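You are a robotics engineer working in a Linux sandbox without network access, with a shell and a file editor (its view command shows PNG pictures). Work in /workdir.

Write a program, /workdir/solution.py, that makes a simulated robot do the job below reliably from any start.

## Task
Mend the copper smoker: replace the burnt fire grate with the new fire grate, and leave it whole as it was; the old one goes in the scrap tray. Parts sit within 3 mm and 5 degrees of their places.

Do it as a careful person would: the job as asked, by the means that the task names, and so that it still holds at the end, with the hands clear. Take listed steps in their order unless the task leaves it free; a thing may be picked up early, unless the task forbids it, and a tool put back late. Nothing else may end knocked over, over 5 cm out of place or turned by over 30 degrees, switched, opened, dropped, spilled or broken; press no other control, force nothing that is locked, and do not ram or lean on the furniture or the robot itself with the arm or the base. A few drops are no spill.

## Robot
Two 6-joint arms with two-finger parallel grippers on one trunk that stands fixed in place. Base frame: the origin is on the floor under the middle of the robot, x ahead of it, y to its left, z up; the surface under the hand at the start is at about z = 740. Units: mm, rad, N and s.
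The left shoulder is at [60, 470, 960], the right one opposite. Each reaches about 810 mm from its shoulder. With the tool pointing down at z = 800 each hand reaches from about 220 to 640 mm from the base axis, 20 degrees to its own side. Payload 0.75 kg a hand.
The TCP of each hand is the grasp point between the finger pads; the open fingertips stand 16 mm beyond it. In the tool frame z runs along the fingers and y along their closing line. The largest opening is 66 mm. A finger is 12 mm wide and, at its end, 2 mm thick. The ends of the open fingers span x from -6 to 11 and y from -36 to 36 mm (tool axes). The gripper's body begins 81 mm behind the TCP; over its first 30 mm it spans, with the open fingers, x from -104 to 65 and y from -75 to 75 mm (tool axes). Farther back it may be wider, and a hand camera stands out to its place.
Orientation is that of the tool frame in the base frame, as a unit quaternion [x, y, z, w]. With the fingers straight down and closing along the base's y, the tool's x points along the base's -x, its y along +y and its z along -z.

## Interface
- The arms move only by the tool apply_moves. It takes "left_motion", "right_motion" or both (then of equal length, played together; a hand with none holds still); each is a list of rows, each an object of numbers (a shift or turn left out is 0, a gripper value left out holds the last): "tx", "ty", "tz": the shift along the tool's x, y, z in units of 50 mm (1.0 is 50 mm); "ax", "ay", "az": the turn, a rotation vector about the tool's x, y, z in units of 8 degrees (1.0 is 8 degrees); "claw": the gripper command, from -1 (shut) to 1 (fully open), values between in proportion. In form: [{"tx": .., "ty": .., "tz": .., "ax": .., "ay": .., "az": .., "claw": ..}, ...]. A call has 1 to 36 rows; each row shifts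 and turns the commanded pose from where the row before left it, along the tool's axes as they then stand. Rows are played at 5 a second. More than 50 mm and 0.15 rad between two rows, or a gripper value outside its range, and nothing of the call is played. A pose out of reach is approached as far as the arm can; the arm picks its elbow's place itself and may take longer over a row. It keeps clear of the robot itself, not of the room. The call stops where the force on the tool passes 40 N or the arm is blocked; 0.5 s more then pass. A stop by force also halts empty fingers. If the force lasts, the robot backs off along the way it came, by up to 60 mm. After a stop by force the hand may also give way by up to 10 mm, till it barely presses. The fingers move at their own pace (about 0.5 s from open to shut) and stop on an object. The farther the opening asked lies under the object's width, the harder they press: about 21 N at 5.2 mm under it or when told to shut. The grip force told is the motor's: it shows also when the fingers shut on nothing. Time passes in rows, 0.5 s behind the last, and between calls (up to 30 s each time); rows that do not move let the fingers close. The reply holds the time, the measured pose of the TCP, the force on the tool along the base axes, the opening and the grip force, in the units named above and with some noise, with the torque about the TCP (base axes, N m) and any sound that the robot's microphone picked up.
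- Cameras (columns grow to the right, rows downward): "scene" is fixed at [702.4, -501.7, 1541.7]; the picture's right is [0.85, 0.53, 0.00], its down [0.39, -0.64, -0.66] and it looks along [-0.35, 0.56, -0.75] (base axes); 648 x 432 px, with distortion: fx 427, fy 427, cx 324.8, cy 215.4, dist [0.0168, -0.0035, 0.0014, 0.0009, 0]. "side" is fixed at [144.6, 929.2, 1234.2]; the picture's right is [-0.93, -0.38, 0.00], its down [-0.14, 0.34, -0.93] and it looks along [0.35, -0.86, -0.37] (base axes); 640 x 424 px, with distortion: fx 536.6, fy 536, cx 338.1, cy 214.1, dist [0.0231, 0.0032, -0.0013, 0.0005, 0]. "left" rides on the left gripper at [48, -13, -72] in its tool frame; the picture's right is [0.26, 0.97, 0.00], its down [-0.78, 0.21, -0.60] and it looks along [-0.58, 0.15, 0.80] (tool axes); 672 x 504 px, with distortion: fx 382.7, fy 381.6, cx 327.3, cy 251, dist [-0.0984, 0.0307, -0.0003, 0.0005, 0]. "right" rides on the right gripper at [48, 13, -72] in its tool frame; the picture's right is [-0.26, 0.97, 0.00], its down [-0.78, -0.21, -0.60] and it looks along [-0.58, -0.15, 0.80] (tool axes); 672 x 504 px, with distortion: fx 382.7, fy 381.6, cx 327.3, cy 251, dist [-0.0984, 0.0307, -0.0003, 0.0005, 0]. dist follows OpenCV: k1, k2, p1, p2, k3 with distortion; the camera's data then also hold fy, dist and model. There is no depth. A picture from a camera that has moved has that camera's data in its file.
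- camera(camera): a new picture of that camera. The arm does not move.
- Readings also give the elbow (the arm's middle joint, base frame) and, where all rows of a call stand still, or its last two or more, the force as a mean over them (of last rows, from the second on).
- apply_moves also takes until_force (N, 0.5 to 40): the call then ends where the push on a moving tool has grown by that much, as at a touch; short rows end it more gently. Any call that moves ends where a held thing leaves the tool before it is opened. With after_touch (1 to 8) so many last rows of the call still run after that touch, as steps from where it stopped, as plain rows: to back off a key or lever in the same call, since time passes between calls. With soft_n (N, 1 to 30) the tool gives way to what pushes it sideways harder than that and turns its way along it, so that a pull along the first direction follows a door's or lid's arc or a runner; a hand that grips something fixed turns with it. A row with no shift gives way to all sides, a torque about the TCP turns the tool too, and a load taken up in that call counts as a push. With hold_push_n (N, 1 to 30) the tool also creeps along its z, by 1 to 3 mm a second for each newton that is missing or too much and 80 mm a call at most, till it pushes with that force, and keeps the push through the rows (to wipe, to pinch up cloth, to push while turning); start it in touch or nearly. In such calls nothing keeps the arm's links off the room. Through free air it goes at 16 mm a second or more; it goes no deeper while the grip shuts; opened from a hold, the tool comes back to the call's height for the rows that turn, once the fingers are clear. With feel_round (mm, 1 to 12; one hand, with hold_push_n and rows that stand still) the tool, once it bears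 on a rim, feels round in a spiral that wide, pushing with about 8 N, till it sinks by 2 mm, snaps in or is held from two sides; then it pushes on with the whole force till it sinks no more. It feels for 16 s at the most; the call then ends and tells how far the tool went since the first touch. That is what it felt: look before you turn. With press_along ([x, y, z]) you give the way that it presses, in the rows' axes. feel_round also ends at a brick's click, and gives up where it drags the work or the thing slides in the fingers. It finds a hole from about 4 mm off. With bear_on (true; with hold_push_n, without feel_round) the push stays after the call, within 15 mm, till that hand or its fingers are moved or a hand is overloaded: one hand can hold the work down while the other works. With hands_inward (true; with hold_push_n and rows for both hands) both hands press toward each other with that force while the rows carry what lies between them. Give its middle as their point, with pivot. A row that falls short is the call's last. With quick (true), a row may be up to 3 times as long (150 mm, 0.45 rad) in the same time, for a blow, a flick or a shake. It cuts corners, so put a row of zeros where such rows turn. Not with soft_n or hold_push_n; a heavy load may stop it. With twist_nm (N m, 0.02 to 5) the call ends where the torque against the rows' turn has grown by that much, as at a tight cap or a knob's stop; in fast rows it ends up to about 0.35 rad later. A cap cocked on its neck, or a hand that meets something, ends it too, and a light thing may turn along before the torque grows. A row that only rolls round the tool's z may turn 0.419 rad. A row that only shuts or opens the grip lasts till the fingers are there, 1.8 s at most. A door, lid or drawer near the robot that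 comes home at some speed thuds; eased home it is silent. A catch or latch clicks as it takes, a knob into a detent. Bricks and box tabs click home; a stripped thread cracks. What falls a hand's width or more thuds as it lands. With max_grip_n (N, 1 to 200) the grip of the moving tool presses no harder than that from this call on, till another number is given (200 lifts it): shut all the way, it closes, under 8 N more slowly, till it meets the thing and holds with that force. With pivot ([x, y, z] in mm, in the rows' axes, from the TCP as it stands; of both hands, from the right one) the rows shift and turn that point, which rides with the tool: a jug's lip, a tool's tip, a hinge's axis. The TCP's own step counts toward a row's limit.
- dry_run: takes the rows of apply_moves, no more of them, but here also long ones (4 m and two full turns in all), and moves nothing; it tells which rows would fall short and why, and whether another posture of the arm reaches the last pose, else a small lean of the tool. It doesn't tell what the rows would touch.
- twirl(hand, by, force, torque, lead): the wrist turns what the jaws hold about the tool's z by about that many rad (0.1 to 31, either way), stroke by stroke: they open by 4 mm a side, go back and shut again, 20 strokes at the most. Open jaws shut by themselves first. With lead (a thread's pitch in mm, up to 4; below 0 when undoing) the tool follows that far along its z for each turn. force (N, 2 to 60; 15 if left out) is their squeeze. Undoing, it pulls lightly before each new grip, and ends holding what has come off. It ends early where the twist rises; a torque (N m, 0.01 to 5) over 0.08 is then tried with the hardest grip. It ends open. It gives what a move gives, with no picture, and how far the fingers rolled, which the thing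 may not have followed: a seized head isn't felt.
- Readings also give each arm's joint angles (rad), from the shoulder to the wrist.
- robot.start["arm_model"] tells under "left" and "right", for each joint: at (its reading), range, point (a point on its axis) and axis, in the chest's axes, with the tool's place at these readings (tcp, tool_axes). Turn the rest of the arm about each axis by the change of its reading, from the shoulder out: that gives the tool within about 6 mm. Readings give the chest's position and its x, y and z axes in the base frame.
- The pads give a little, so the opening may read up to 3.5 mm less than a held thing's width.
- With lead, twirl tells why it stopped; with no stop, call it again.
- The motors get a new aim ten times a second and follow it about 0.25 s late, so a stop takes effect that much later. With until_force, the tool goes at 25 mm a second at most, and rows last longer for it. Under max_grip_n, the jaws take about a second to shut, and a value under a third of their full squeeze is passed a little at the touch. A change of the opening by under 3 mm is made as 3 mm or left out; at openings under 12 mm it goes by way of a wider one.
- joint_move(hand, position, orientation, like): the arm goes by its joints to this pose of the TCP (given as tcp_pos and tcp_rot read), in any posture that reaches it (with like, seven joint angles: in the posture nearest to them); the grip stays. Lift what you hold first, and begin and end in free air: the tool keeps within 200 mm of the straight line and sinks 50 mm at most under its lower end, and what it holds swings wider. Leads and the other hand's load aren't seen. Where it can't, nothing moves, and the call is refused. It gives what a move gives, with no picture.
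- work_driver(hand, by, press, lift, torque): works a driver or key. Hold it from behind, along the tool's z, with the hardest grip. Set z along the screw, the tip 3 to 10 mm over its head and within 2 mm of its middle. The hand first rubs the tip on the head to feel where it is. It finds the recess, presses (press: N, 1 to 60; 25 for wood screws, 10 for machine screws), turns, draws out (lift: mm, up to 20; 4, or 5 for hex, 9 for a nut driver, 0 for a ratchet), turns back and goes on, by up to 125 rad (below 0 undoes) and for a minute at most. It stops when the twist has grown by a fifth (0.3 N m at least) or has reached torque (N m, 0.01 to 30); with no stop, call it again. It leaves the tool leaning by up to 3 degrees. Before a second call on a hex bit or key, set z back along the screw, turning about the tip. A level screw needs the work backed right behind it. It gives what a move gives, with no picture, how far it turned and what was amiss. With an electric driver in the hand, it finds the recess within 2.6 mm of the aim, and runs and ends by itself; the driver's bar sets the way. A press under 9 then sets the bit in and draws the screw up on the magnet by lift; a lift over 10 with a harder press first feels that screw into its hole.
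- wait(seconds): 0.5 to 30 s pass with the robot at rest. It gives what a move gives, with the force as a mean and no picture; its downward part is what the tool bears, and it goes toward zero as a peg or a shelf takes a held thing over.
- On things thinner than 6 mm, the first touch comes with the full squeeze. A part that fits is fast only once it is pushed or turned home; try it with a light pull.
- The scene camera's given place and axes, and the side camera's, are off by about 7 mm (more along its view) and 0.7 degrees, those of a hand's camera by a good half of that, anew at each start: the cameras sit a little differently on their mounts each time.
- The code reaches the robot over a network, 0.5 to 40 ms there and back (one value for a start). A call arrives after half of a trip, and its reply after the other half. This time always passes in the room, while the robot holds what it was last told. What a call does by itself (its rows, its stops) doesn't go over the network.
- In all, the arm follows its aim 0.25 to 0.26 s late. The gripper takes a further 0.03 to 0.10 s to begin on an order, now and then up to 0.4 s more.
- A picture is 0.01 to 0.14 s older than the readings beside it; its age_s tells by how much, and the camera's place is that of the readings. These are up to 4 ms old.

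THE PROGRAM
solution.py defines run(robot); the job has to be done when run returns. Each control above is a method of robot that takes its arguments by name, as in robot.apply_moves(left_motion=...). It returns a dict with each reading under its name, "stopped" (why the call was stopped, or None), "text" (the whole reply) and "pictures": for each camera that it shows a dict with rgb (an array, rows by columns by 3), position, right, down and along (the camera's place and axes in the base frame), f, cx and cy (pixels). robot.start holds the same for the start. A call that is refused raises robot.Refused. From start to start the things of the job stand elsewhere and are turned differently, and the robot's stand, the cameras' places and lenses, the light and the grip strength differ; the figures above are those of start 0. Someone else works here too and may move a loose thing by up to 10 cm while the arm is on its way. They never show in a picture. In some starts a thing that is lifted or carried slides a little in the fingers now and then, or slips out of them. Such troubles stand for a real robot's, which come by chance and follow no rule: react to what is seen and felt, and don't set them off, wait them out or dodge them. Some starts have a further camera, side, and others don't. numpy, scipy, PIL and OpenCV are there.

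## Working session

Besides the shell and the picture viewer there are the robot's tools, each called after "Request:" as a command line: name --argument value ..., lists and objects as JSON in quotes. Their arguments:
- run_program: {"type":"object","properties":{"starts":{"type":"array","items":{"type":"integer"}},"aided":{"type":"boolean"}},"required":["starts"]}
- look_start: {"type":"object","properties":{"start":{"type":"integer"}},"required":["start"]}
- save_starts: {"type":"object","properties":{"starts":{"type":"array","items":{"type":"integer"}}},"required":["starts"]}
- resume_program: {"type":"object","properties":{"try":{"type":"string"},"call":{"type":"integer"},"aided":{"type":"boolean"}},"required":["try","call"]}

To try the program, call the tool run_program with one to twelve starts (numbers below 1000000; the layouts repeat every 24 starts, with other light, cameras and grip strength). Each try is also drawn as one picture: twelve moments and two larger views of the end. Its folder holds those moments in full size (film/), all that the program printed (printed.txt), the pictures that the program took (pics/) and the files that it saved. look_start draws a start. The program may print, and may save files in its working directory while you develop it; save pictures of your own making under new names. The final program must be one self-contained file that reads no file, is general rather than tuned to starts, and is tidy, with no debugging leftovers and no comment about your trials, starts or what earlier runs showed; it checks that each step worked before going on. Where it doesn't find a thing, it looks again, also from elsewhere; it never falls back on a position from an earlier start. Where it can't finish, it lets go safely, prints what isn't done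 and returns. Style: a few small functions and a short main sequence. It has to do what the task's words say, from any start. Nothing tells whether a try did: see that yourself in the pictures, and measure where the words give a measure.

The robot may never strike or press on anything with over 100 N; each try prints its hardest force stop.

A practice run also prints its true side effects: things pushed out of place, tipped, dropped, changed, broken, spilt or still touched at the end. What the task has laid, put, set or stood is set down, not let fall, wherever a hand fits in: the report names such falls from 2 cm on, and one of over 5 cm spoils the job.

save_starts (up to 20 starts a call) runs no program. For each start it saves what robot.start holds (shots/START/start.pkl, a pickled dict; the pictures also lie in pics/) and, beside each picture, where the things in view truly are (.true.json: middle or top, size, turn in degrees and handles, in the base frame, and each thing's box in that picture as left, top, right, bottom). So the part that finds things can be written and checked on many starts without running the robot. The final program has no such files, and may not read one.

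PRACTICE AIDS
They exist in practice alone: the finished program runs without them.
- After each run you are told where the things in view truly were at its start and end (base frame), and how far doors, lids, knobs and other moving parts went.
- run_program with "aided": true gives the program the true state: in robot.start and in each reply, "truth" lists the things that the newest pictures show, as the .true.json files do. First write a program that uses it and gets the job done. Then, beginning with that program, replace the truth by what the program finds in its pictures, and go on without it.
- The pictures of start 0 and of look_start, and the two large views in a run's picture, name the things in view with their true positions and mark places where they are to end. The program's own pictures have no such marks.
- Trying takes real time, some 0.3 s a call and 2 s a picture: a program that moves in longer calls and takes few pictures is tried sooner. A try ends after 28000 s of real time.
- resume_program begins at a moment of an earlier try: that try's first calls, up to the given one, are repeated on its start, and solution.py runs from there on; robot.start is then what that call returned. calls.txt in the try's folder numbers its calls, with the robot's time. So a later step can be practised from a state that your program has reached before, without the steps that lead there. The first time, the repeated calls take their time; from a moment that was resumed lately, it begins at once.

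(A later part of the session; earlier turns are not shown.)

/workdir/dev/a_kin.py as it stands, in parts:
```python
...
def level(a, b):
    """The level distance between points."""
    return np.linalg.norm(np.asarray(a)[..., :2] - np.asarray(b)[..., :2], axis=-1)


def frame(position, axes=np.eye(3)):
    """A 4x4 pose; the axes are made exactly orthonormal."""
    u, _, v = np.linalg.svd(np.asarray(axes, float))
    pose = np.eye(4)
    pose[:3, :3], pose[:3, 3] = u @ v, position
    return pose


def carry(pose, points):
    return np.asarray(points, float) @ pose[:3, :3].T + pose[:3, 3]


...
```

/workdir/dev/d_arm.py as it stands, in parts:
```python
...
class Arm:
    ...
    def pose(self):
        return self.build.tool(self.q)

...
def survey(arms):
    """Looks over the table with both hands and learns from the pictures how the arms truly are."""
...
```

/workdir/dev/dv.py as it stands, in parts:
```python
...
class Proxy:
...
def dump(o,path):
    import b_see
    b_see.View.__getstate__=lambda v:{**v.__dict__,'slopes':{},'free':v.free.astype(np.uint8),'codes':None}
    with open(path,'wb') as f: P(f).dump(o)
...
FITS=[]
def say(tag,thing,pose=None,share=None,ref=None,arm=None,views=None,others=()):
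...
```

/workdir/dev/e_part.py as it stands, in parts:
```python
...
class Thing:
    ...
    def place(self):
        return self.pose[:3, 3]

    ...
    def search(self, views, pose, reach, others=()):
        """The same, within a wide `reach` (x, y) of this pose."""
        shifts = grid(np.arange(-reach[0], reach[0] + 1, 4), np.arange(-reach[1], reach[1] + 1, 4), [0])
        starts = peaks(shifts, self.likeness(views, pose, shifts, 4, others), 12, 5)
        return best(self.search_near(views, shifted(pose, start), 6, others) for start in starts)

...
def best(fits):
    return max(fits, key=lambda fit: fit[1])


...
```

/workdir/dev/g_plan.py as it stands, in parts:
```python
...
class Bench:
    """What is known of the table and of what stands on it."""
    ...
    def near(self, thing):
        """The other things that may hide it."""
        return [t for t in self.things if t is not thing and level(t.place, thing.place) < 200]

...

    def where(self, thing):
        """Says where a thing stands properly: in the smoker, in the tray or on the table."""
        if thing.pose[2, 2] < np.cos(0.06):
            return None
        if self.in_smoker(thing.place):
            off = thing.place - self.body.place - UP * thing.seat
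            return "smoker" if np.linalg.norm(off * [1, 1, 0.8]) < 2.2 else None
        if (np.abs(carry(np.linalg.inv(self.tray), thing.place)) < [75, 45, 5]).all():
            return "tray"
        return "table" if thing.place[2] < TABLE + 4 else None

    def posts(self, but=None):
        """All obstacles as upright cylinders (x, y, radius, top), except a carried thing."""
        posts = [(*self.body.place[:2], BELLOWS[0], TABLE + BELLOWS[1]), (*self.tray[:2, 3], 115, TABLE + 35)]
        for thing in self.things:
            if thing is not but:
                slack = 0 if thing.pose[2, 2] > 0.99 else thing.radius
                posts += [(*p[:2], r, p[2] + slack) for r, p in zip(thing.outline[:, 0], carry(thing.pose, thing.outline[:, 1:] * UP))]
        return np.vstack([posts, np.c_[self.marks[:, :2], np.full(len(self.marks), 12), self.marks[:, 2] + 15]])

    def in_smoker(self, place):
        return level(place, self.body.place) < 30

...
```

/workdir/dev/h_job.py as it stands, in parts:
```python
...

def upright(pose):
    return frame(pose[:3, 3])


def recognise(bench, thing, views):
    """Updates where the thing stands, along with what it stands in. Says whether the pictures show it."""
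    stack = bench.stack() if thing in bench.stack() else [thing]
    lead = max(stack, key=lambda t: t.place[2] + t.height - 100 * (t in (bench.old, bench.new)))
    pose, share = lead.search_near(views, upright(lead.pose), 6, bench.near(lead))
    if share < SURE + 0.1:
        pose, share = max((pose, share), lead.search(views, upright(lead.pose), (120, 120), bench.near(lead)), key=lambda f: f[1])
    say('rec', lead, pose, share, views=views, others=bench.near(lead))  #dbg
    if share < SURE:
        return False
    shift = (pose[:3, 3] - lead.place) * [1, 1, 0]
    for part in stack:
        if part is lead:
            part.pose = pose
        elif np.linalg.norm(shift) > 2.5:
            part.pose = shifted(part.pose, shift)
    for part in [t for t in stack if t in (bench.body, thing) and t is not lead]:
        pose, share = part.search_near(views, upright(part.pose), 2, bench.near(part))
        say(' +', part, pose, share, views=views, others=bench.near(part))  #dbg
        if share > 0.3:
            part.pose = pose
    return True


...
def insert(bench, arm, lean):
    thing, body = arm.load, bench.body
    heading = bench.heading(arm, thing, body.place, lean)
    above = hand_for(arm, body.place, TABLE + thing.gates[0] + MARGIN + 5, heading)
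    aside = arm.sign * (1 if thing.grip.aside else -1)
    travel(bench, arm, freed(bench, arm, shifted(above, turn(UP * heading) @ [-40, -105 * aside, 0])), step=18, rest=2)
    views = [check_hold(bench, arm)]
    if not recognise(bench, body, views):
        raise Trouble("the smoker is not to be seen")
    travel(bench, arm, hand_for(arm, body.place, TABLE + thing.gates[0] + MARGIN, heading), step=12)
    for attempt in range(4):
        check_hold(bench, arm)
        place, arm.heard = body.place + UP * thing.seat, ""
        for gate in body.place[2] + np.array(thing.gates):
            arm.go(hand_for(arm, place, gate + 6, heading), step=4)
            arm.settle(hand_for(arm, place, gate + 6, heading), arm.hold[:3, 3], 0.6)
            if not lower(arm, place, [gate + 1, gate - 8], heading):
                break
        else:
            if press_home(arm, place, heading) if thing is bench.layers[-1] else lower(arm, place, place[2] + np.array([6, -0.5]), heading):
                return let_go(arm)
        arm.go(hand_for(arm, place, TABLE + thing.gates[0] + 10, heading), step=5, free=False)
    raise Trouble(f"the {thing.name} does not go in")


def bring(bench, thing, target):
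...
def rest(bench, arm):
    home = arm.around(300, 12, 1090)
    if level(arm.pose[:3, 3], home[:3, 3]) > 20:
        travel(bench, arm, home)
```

```bash
cd /workdir/dev; python3 - <<'E'
import re
s=open('g_plan.py').read()
old=s[s.index('    def where(self, thing):'):s.index('    def posts(')]
new='''    def site(self, thing):
        """What the thing is in or over, and the height at which it rests there."""
        if self.in_smoker(thing.place):
            return "smoker", TABLE + thing.seat
        return ("tray", TABLE + 4) if (np.abs(carry(np.linalg.inv(self.tray), thing.place)[:2]) < [75, 45]).all() else ("table", TABLE)

    def where(self, thing):
        """Says where a thing stands properly: in the smoker, in the tray or on the table."""
        site, floor = self.site(thing)
        centred = site != "smoker" or level(thing.place, self.body.place) < 3.2
        return site if centred and abs(thing.place[2] - floor) < 2.7 and thing.pose[2, 2] > np.cos(0.06) else None

'''
s=s.replace(old,new); open('g_plan.py','w').write(s)
s=open('h_job.py').read()
s=s.replace('''def upright(pose):
    return frame(pose[:3, 3])
''','''def resting(bench, thing):
    """Its pose if it stands upright on what is under it."""
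    floor = bench.site(thing)[1]
    return frame([*thing.place[:2], floor if abs(thing.place[2] - floor) < 5 else thing.place[2]])
''')
s=s.replace('upright(lead.pose)','resting(bench, lead)').replace('upright(part.pose)','resting(bench, part)')
s=s.replace("max((pose, share), lead.search(views, resting(bench, lead), (120, 120), bench.near(lead)), key=lambda f: f[1])","best([(pose, share), lead.search(views, resting(bench, lead), (120, 120), bench.near(lead))])")
s=s.replace("[gate + 1, gate - 8]","[gate + 1, gate - 4]")
s=s.replace("place[2] + np.array([6, -0.5])","place[2] + np.array([5, -0.5])")
open('h_job.py','w').write(s)
E
cd /workdir; cat > solution.py <<'E'
import sys; sys.path.insert(0,'/workdir/dev')
from h_job import *
from dv import *
import traceback
def run(robot):
    robot=Proxy(robot)
    try:
        arms=[Arm(robot,s) for s in ('left','right')]
        views,marks=survey(arms)
        dump((views,marks,robot.truth),'survey2.pkl')
        b=Bench(arms,views,marks); print('complete',b.complete)
        dump((robot.n,robot.truth,(b,0)),f'ck{robot.n}.pkl')
        steps=[(t,'table') for t in b.layers[::-1]]+[(b.old,'tray'),(b.new,'smoker')]+[(t,'smoker') for t in b.layers]
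        for i,(thing,target) in enumerate(steps):
            bring(b,thing,target)
            dump((robot.n,robot.truth,(b,i+1)),f'ck{robot.n}.pkl'); say(f'CK {robot.n}',thing)
        for a in arms: rest(b,a)
        print('done')
    except Exception: print(traceback.format_exc()[-400:])
    dump(LOG,'LOG.pkl'); dump(FITS,'FITS.pkl')
E
df -h /workdir | tail -1; du -sh runs
```

```text
/dev/vda        252G  3.2G   78G   4% /
1.5G	runs
```

Request:
run_program --starts '[24,26,27,28]' --aided true

```text
start 24: the program ran to its end; ended at 235 s after 114 calls; force stops 0; side effects: none; picture: runs/016_start24/film.png
truly, at the start (base frame, mm): copper smoker middle [449.0, 131.0, 807.0], turned -14.0 degrees; new fire grate middle [640.0, 37.0, 810.0], turned -177.0 degrees; smoker funnel top middle [417.0, 139.0, 905.0], turned -14.0 degrees; scrap tray top [436.0, -189.0, 744.0], turned -81.0 degrees; scrap tray middle [436.0, -189.0, 757.0], turned -81.0 degrees; smoker leaflet middle [669.0, 363.0, 873.0], turned -88.0 degrees
truly, at the end (base frame, mm): copper smoker middle [448.0, 132.0, 807.0], turned -14.0 degrees; new fire grate middle [640.0, 37.0, 810.0], turned -177.0 degrees; steel fire liner middle [416.0, 140.0, 820.0], turned -14.0 degrees; fuel cartridge middle [412.0, 138.0, 830.0], turned -14.0 degrees; spark screen middle [387.0, 479.0, 754.0], turned 31.0 degrees; smoker funnel top middle [364.0, 338.0, 797.0], turned 7.0 degrees; burnt fire grate middle [416.0, 140.0, 814.0], turned -14.0 degrees; scrap tray top [436.0, -189.0, 744.0], turned -81.0 degrees; smoker leaflet middle [669.0, 363.0, 873.0], turned -88.0 degrees; scrap tray middle [436.0, -189.0, 757.0], turned -81.0 degrees
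(518, np.int64(117), np.int64(26), np.int64(0), array([-0.04, -0.01])) (689, np.int64(148), np.int64(32), np.int64(141), array([-0.81,  1.2 ])) (569, np.int64(121), np.int64(27), np.int64(96), array([-0.89,  1.3 ])) complete True
  !! 69 None {'heard': 'pop'} []
  !! 114 stopped in row 7 (left hand): the held thing left the tool; the commanded pose is now the measured one {} []
^^^^^^^^^^^^^^^^
  File "/workdir/dev/d_arm.py", line 140, in go
    self.play(aims, **options)
    ~~~~~~~~~^^^^^^^^^^^^^^^^^
  File "/workdir/dev/d_arm.py", line 108, in play
    raise Trouble(f"the {self.side} arm was stopped: {self.reply['stopped']}")
d_arm.Trouble: the left arm was stopped: stopped in row 7 (left hand): the held thing left the tool; the commanded pose is now the measured one

start 26: the program ran to its end; ended at 494 s after 249 calls; force stops 0; side effects: cs liner is still touched; picture: runs/016_start26/film.png
truly, at the start (base frame, mm): copper smoker middle [356.0, 168.0, 807.0], turned 46.0 degrees; new fire grate middle [577.0, 206.0, 810.0], turned -117.0 degrees; smoker funnel top middle [333.0, 144.0, 905.0], turned 46.0 degrees; scrap tray top [384.0, -132.0, 744.0], turned -77.0 degrees; scrap tray middle [384.0, -132.0, 757.0], turned -77.0 degrees
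truly, at the end (base frame, mm): copper smoker middle [351.0, 167.0, 808.0], turned 46.0 degrees; new fire grate middle [327.0, 142.0, 814.0], turned -141.0 degrees; steel fire liner middle [226.0, 110.0, 962.0], turned 48.0 degrees; fuel cartridge middle [260.0, 296.0, 805.0], turned 57.0 degrees; spark screen middle [340.0, 495.0, 754.0], turned 103.0 degrees; smoker funnel top middle [339.0, 356.0, 797.0], turned 74.0 degrees; burnt fire grate middle [388.0, -130.0, 814.0], turned 10.0 degrees; scrap tray top [384.0, -132.0, 744.0], turned -77.0 degrees; scrap tray middle [384.0, -132.0, 757.0], turned -77.0 degrees
(396, np.int64(135), np.int64(1), np.int64(0), array([ 0.01, -0.02])) (608, np.int64(217), np.int64(19), np.int64(102), array([0.49, 0.57])) (447, np.int64(151), np.int64(16), np.int64(94), array([0.53, 0.57])) complete True
  !! 66 None {'heard': 'pop'} []
Traceback (most recent call last):
  File "solution.py", line 15, in run
    bring(b,thing,target)
    ~~~~~^^^^^^^^^^^^^^^^
  File "/workdir/dev/h_job.py", line 189, in bring
    insert(bench, arm, lean)
    ~~~~~~^^^^^^^^^^^^^^^^^^
  File "/workdir/dev/h_job.py", line 161, in insert
    raise Trouble("the smoker is not to be seen")
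d_arm.Trouble: the smoker is not to be seen

start 27: the program ran to its end; ended at 521 s after 251 calls; force stops 0; side effects: cs liner is still touched; picture: runs/016_start27/film.png
truly, at the start (base frame, mm): copper smoker middle [405.0, 123.0, 807.0], turned -14.0 degrees; new fire grate middle [388.0, -60.0, 810.0], turned -149.0 degrees; spark screen middle [372.0, 131.0, 898.0], turned -14.0 degrees; smoker funnel top middle [372.0, 131.0, 905.0], turned -14.0 degrees; scrap tray top [540.0, -308.0, 744.0], turned -73.0 degrees; scrap tray middle [540.0, -308.0, 757.0], turned -73.0 degrees; smoker leaflet middle [693.0, 230.0, 873.0], turned -98.0 degrees
truly, at the end (base frame, mm): copper smoker middle [403.0, 125.0, 808.0], turned -14.0 degrees; new fire grate middle [370.0, 132.0, 814.0], turned -114.0 degrees; steel fire liner middle [265.0, 90.0, 959.0], turned -17.0 degrees; fuel cartridge middle [260.0, 279.0, 805.0], turned -10.0 degrees; spark screen middle [380.0, 481.0, 754.0], turned 36.0 degrees; smoker funnel top middle [360.0, 342.0, 797.0], turned 11.0 degrees; burnt fire grate middle [541.0, -308.0, 814.0], turned -82.0 degrees; scrap tray top [540.0, -308.0, 744.0], turned -73.0 degrees; scrap tray middle [540.0, -308.0, 757.0], turned -73.0 degrees
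(795, np.int64(251), np.int64(6), np.int64(0), array([-0.03, -0.02])) (866, np.int64(208), np.int64(14), np.int64(180), array([-0.83,  1.03])) (673, np.int64(165), np.int64(13), np.int64(151), array([-0.78,  1.06])) complete True
  !! 61 None {'heard': 'pop'} []
Traceback (most recent call last):
  File "solution.py", line 15, in run
    bring(b,thing,target)
    ~~~~~^^^^^^^^^^^^^^^^
  File "/workdir/dev/h_job.py", line 189, in bring
    insert(bench, arm, lean)
    ~~~~~~^^^^^^^^^^^^^^^^^^
  File "/workdir/dev/h_job.py", line 161, in insert
    raise Trouble("the smoker is not to be seen")
d_arm.Trouble: the smoker is not to be seen

start 28: the program ran to its end; ended at 422 s after 209 calls; force stops 0; side effects: cs grate is still touched; picture: runs/016_start28/film.png
truly, at the start (base frame, mm): copper smoker middle [406.0, 158.0, 807.0], turned 0.0 degrees; new fire grate middle [424.0, -2.0, 810.0], turned 3.0 degrees; spark screen middle [373.0, 158.0, 898.0], turned 0.0 degrees; smoker funnel top middle [373.0, 158.0, 905.0], turned 0.0 degrees; scrap tray middle [434.0, -273.0, 757.0], turned -98.0 degrees
truly, at the end (base frame, mm): copper smoker middle [392.0, 165.0, 808.0], turned 1.0 degrees; new fire grate middle [424.0, 1.0, 850.0], turned 3.0 degrees; steel fire liner middle [273.0, 280.0, 796.0], turned 9.0 degrees; fuel cartridge middle [296.0, 581.0, 805.0], turned 72.0 degrees; spark screen middle [377.0, 501.0, 754.0], turned 53.0 degrees; smoker funnel top middle [336.0, 361.0, 797.0], turned 24.0 degrees; burnt fire grate middle [435.0, -274.0, 814.0], turned -3.0 degrees; scrap tray top [434.0, -273.0, 744.0], turned -98.0 degrees; scrap tray middle [434.0, -273.0, 757.0], turned -98.0 degrees; dry lavender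 tin middle [790.0, -200.0, 790.0], turned -102.0 degrees
(442, np.int64(43), np.int64(7), np.int64(0), array([0.07, 0.02])) (612, np.int64(106), np.int64(16), np.int64(107), array([-1.18, -0.81])) (453, np.int64(67), np.int64(7), np.int64(85), array([-1.17, -0.77])) complete True
  !! 64 None {'heard': 'pop'} []
ch, arm, shifted(above, turn(UP * heading) @ [-40, -105 * aside, 0])), step=18, rest=2)
    ~~~~~~^^^^^^^^^^^^^^^^^^^^^^^^^^^^^^^^^^^^^^^^^^^^^^^^^^^^^^^^^^^^^^^^^^^^^^^^^^^^^^^^^^^^^^^^^^^^^^^^^^^^^^^^^^^^^
  File "/workdir/dev/g_plan.py", line 174, in travel
    raise Trouble(f"the {arm.side} arm has no way to {goal[:3, 3].round()}")
d_arm.Trouble: the left arm has no way to [ 414.  265. 1033.]
```

```bash
cd /workdir; cat runs/016_start24/log.txt | cut -c1-170; echo; tail -30 runs/016_start26/log.txt | cut -c1-170
```

```text
PLAN left 0 [360. 340. 740.] fun
rec fun @412.9 141.1 848.8 d(-0.3 0.6 0.8) t(0.0 -0.0) 0.75
 + smo @412.7 141.1 740.0 d(-0.5 0.6 -0.0) t(-0.0 0.0) 0.39
rec fun @413.0 141.0 849.2 d(0.1 -0.1 0.4) t(-0.1 -0.0) 0.72
 + smo @412.7 141.1 740.0 d(-0.0 0.0 0.0) t(-0.0 0.0) 0.52
grip fun @413.0 141.0 849.1 d(-0.1 -0.0 -0.1) t(0.0 -0.0) 24.50 F(9.3 -9.1 3.3) n68 
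hold fun @411.5 143.5 862.7 d(0.1 -0.2 0.1) t(0.2 -0.2) 0.63 F(-1.2 1.0 -7.3) n70 pop
lift fun @410.2 143.2 923.2 d(0.0 0.0 0.0) t(0.2 -0.3) 24.50 F(-11.8 11.2 -7.4) n71 pop true (array([415., 141., 921.]), 1) body (array([415.5, 140.1, 740. ]), 0)
hold fun @361.5 340.3 785.2 d(0.1 -0.1 0.1) t(-0.2 0.1) 0.66 F(1.5 -0.2 2.7) n73 pop
low fun @359.4 339.8 748.2 d(-0.6 -0.2 0.2) t(0.1 -0.1) 24.50 F(0.8 0.8 2.7) n74 pop
low fun @359.2 340.2 741.5 d(-0.8 0.2 2.0) t(0.1 -0.1) 24.50 F(-3.9 0.6 9.3) n75 pop
rec fun @359.1 340.1 740.7 d(-0.1 -0.1 -0.8) t(-0.1 -0.0) 0.81
TRUTH fun F(8.1 -3.5 -1.5) n80 pop true (array([364., 338., 740.]), 0) body (array([415.5, 140.1, 740. ]), 0)
CK 80 fun
PLAN left 0 [380. 480. 740.] spa
rec spa @412.0 141.7 884.7 d(-1.2 1.2 0.7) t(-0.0 -0.0) 0.73
 + smo @412.2 141.7 740.1 d(-0.5 0.6 0.1) t(0.0 0.0) 1.00
rec spa @411.8 141.9 885.2 d(-0.2 0.2 0.5) t(-0.0 -0.0) 0.78
 + smo @412.1 141.8 740.5 d(-0.1 0.1 0.4) t(0.0 0.0) 0.96
grip spa @411.2 142.9 884.7 d(-0.6 1.0 -0.5) t(0.2 0.0) 12.60 F(8.4 -8.6 1.1) n89 pop
hold spa @414.4 141.2 903.0 d(0.6 -0.2 0.6) t(0.1 -0.4) 0.79 F(-0.3 0.4 -6.1) n91 pop
lift spa @411.3 142.9 906.4 d(0.0 0.0 0.0) t(0.5 -0.5) 12.60 F(11.2 -10.1 0.9) n92 pop true (array([415., 141., 904.]), 1) body (array([415.5, 140.1, 740. ]), 0)
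hold spa @381.1 480.7 786.6 d(0.0 0.1 -0.1) t(-0.2 -0.3) 0.62 F(1.8 0.0 4.0) n95 pop
low spa @380.3 480.8 748.1 d(0.3 0.8 0.1) t(0.3 -0.3) 12.60 F(2.6 0.6 3.4) n96 pop
low spa @380.5 481.3 741.5 d(0.5 1.3 2.0) t(0.2 -0.3) 12.60 F(0.5 -0.4 10.2) n97 pop
rec spa @381.3 481.1 740.8 d(0.8 -0.2 -0.7) t(-0.0 -0.0) 0.69
TRUTH spa F(8.5 -0.3 -4.6) n102 pop true (array([387., 479., 740.]), 0) body (array([415.5, 140.1, 740. ]), 0)
CK 102 spa
PLAN left 0 [360. 600. 740.] fue
rec fue @411.9 142.0 765.6 d(-1.4 1.5 1.6) t(-0.0 0.0) 0.84
 + smo @412.2 141.9 740.2 d(0.1 0.1 -0.3) t(0.0 -0.0) 0.98
rec fue @411.7 142.1 765.6 d(-0.1 0.1 -0.0) t(-0.0 0.0) 0.80
 + smo @412.2 141.9 740.6 d(-0.1 -0.0 0.4) t(0.0 -0.0) 0.94
grip fue @412.8 140.9 766.0 d(1.1 -1.1 0.5) t(-0.2 0.2) 54.70 F(5.1 -4.4 -0.8) n111 pop
hold fue @409.8 141.6 778.3 d(0.1 -1.1 -0.4) t(0.7 0.7) 0.75 F(-0.5 0.1 -6.3) n113 pop

TRUTH bur F(9.2 9.7 0.3) n196  true (array([ 388., -130.,  744.]), 0) body (array([327.73, 142.9 , 740.  ]), 0)
CK 196 bur
PLAN left 18 [331. 147. 742.] new
rec new @580.1 212.0 740.0 d(-0.7 0.6 0.2) t(-0.1 0.1) 0.77
rec new @580.1 212.0 740.4 d(0.1 -0.0 0.4) t(-0.1 0.1) 0.68
grip new @580.1 211.6 738.4 d(-0.0 -0.4 -1.9) t(-0.2 0.1) 12.90 F(0.3 0.1 5.4) n205 pop
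hold new @579.6 213.2 757.2 d(1.9 0.1 0.9) t(-0.3 0.1) 0.71 F(-0.6 1.0 -5.6) n207 pop
lift new @578.7 212.1 783.2 d(0.0 0.0 0.0) t(-0.1 0.2) 12.90 F(-0.5 0.8 -6.0) n208 pop true (array([576., 206., 783.]), 1) body (array([327.73, 142.9 , 740.  ]), 0)
hold new @385.6 246.1 900.4 d(-0.7 0.6 1.2) t(-0.3 0.3) 0.80 F(9.0 -5.0 2.3) n210 pop
rec smo @330.7 147.9 739.9 d(-0.1 0.6 2.1) t(-0.0 0.0) 0.83
hold new @331.8 148.7 875.0 d(-0.1 0.2 0.3) t(0.0 0.0) 0.75 F(0.9 -1.4 3.9) n212 pop
low new @330.3 148.1 859.6 d(-0.4 0.2 -1.3) t(-0.2 0.1) 12.90 F(1.6 0.4 3.0) n222 
low new @330.7 148.3 856.2 d(-0.1 0.4 0.3) t(-0.1 0.1) 12.90 F(1.8 -1.9 3.6) n223 
low new @331.0 148.4 844.2 d(0.3 0.5 0.8) t(-0.1 0.0) 12.90 F(0.8 -1.8 3.1) n225 
low new @331.4 148.5 838.2 d(0.7 0.6 -0.2) t(-0.1 -0.1) 12.90 F(1.2 -1.1 3.6) n226 
low new @330.9 146.9 748.5 d(0.1 -0.9 -0.4) t(0.1 0.1) 12.90 F(1.6 -2.4 3.6) n227 
low new @330.8 146.4 743.4 d(0.1 -1.5 -0.0) t(0.0 0.3) 12.90 F(1.5 -1.2 5.9) n228 
rec smo @330.8 147.2 739.1 d(0.1 -0.7 -0.8) t(0.0 0.0) 0.59
 + new @329.7 146.6 744.1 d(-1.1 0.1 0.7) t(-0.1 -0.0) 0.65
TRUTH new F(-5.7 7.1 -2.4) n233  true (array([327., 142., 744.]), 0) body (array([327.73, 142.9 , 740.  ]), 0)
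CK 233 new
PLAN left 0 [331. 147. 763.] lin
rec lin @300.5 619.2 739.6 d(0.3 -0.3 0.1) t(-0.0 0.0) 0.45
rec lin @300.5 619.3 739.2 d(0.3 -0.2 -0.3) t(-0.0 0.1) 0.49
rec lin @300.5 619.3 738.6 d(-0.0 0.0 -0.5) t(-0.0 0.0) 0.48
grip lin @301.1 618.2 738.8 d(0.6 -1.1 0.1) t(-0.0 0.1) 2.30 F(6.4 2.9 -1.2) n243 
hold lin @301.3 619.4 757.9 d(-0.5 -0.2 -1.4) t(0.2 0.6) 0.70 F(0.0 0.0 -9.1) n245 
lift lin @302.1 619.9 782.7 d(0.0 0.0 0.0) t(0.3 0.4) 2.30 F(-0.9 0.5 -8.0) n246  true (array([303., 616., 785.]), 1) body (array([327.73, 142.9 , 740.  ]), 0)
hold lin @227.7 112.9 902.3 d(-0.1 -0.2 -0.1) t(-0.1 -0.0) 0.80 F(-3.3 9.9 -5.9) n249 
rec smo @306.7 141.8 740.0 d(-24.1 -5.4 0.9) t(-0.0 -0.0) 0.36
```

View /workdir/runs/016_start24/film.png

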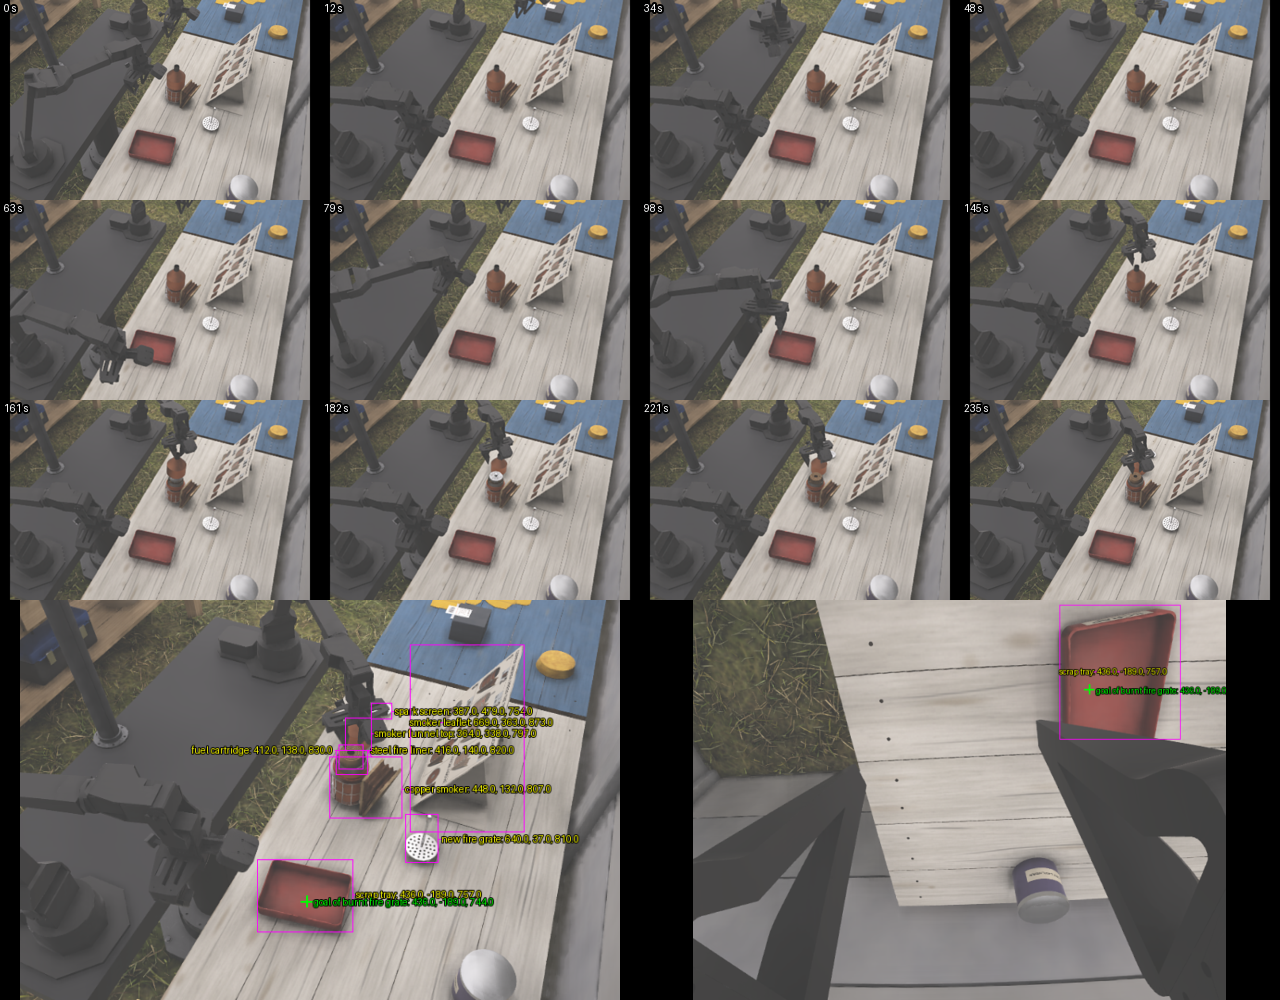

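```bash
cd /workdir; tail -8 runs/016_start24/calls.txt | cut -c1-400; ls runs/016_start24 runs/016_start24/pics | head -70; grep -h "grip fue\|lift fue\|low fue" runs/01[456]*/log.txt | cut -c1-120
```

```text
107 224.1 s apply_moves
108 226.5 s apply_moves
109 227.4 s apply_moves
110 228.3 s apply_moves
111 230.2 s apply_moves
112 232.7 s apply_moves
113 232.7 s camera
114 235.2 s apply_moves
runs/016_start24:
FITS.pkl
LOG.pkl
calls.txt
ck102.pkl
ck52.pkl
ck80.pkl
film
film.png
log.txt
pics
printed.txt
solution.py
survey2.pkl

runs/016_start24/pics:
000_left.json
000_left.png
000_right.json
000_right.png
000_scene.json
000_scene.png
000_side.json
000_side.png
006_left.json
006_left.png
009_left.json
009_left.png
011_left.json
011_left.png
014_left.json
014_left.png
016_left.json
016_left.png
019_left.json
019_left.png
022_left.json
022_left.png
024_left.json
024_left.png
027_left.json
027_left.png
029_left.json
029_left.png
032_left.json
032_left.png
034_left.json
034_left.png
038_right.json
038_right.png
041_right.json
041_right.png
043_right.json
043_right.png
046_right.json
046_right.png
048_right.json
048_right.png
051_right.json
051_right.png
054_right.json
054_right.png
056_right.json
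056_right.png
059_right.json
059_right.png
061_right.json
061_right.png
064_right.json
064_right.png
grip fue @435.8 295.5 764.2 d(-1.1 0.6 -1.4) t(0.2 0.0) 53.00 F(-1.8 0.6 3.5) n102 pop
lift fue @433.5 295.5 893.1 d(0.0 0.0 0.0) t(1.2 -0.8) 53.00 F(1.2 -2.0 -5.0) n105 pop true (array([436., 296., 893.]), 
low fue @260.3 299.4 748.1 d(0.3 -0.6 0.1) t(-0.3 0.1) 53.00 F(-0.5 -1.0 4.5) n108 pop
low fue @261.0 299.1 739.4 d(1.0 -0.9 -0.1) t(-0.3 0.1) 53.00 F(0.2 -1.6 4.3) n109 pop
grip fue @260.7 298.3 740.9 d(0.2 -0.2 -0.2) t(-0.1 0.1) 53.00 F(-0.2 -0.0 2.8) n277 
lift fue @265.6 293.1 790.7 d(0.0 0.0 0.0) t(-0.9 0.5) 53.00 F(1.1 0.3 -6.9) n280  true (array([264., 295., 789.]), 1) b
low fue @436.6 292.0 882.9 d(-0.5 -0.2 -2.1) t(0.0 0.0) 53.00 F(-0.2 -0.5 -1.5) n291 
low fue @436.3 292.7 875.6 d(-0.8 0.4 -0.4) t(0.3 -0.2) 53.00 F(0.7 -1.1 3.6) n292 
low fue @436.0 292.2 769.4 d(-1.1 -0.1 -0.6) t(0.3 -0.1) 53.00 F(3.0 0.0 3.9) n293 
low fue @438.4 292.4 764.0 d(1.3 0.1 0.5) t(-0.2 -0.2) 53.00 F(3.0 -1.8 11.1) n294 
grip fue @412.8 140.9 766.0 d(1.1 -1.1 0.5) t(-0.2 0.2) 54.70 F(5.1 -4.4 -0.8) n111 pop
grip fue @329.9 147.5 764.3 d(-0.4 0.4 0.5) t(0.2 -0.2) 54.00 F(-4.6 5.3 -0.0) n110 pop
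lift fue @332.9 146.5 893.3 d(0.0 0.0 0.0) t(-1.0 0.5) 54.00 F(-1.3 -0.3 -5.9) n113 pop true (array([330., 144., 894.]),
low fue @261.5 300.1 747.2 d(1.5 0.1 -0.8) t(-0.0 -0.4) 54.00 F(2.6 0.9 4.8) n116 pop
low fue @261.1 299.8 739.6 d(1.1 -0.2 0.1) t(0.1 -0.3) 54.00 F(1.3 -1.2 6.5) n117 pop
grip fue @370.6 132.3 763.0 d(-1.0 0.9 -2.3) t(0.2 -0.1) 54.40 F(-0.7 0.8 3.4) n99 pop
lift fue @366.6 134.9 896.6 d(0.0 0.0 0.0) t(2.9 -2.5) 54.40 F(-0.4 2.3 -5.4) n102 pop true (array([374., 130., 896.]), 
low fue @260.4 279.4 748.2 d(0.4 -0.6 0.2) t(-0.0 0.0) 54.40 F(-0.1 -1.0 4.3) n105 pop
low fue @261.0 278.9 740.9 d(1.0 -1.1 1.4) t(-0.0 0.0) 54.40 F(1.2 -0.8 4.6) n106 pop
grip fue @366.2 162.9 763.9 d(-0.4 -0.6 0.1) t(-0.0 0.0) 53.20 F(7.2 -6.7 -0.6) n109 pop
lift fue @365.1 164.9 896.0 d(0.0 0.0 0.0) t(0.7 -0.5) 53.20 F(0.7 0.1 -5.9) n112 pop true (array([359., 165., 896.]), 1
low fue @301.8 579.4 748.5 d(1.8 -0.6 0.5) t(-0.2 -0.1) 53.20 F(1.2 0.6 4.6) n116 pop
low fue @302.1 579.6 740.2 d(2.1 -0.4 0.7) t(-0.2 -0.1) 53.20 F(-0.4 -0.7 4.3) n117 pop
```

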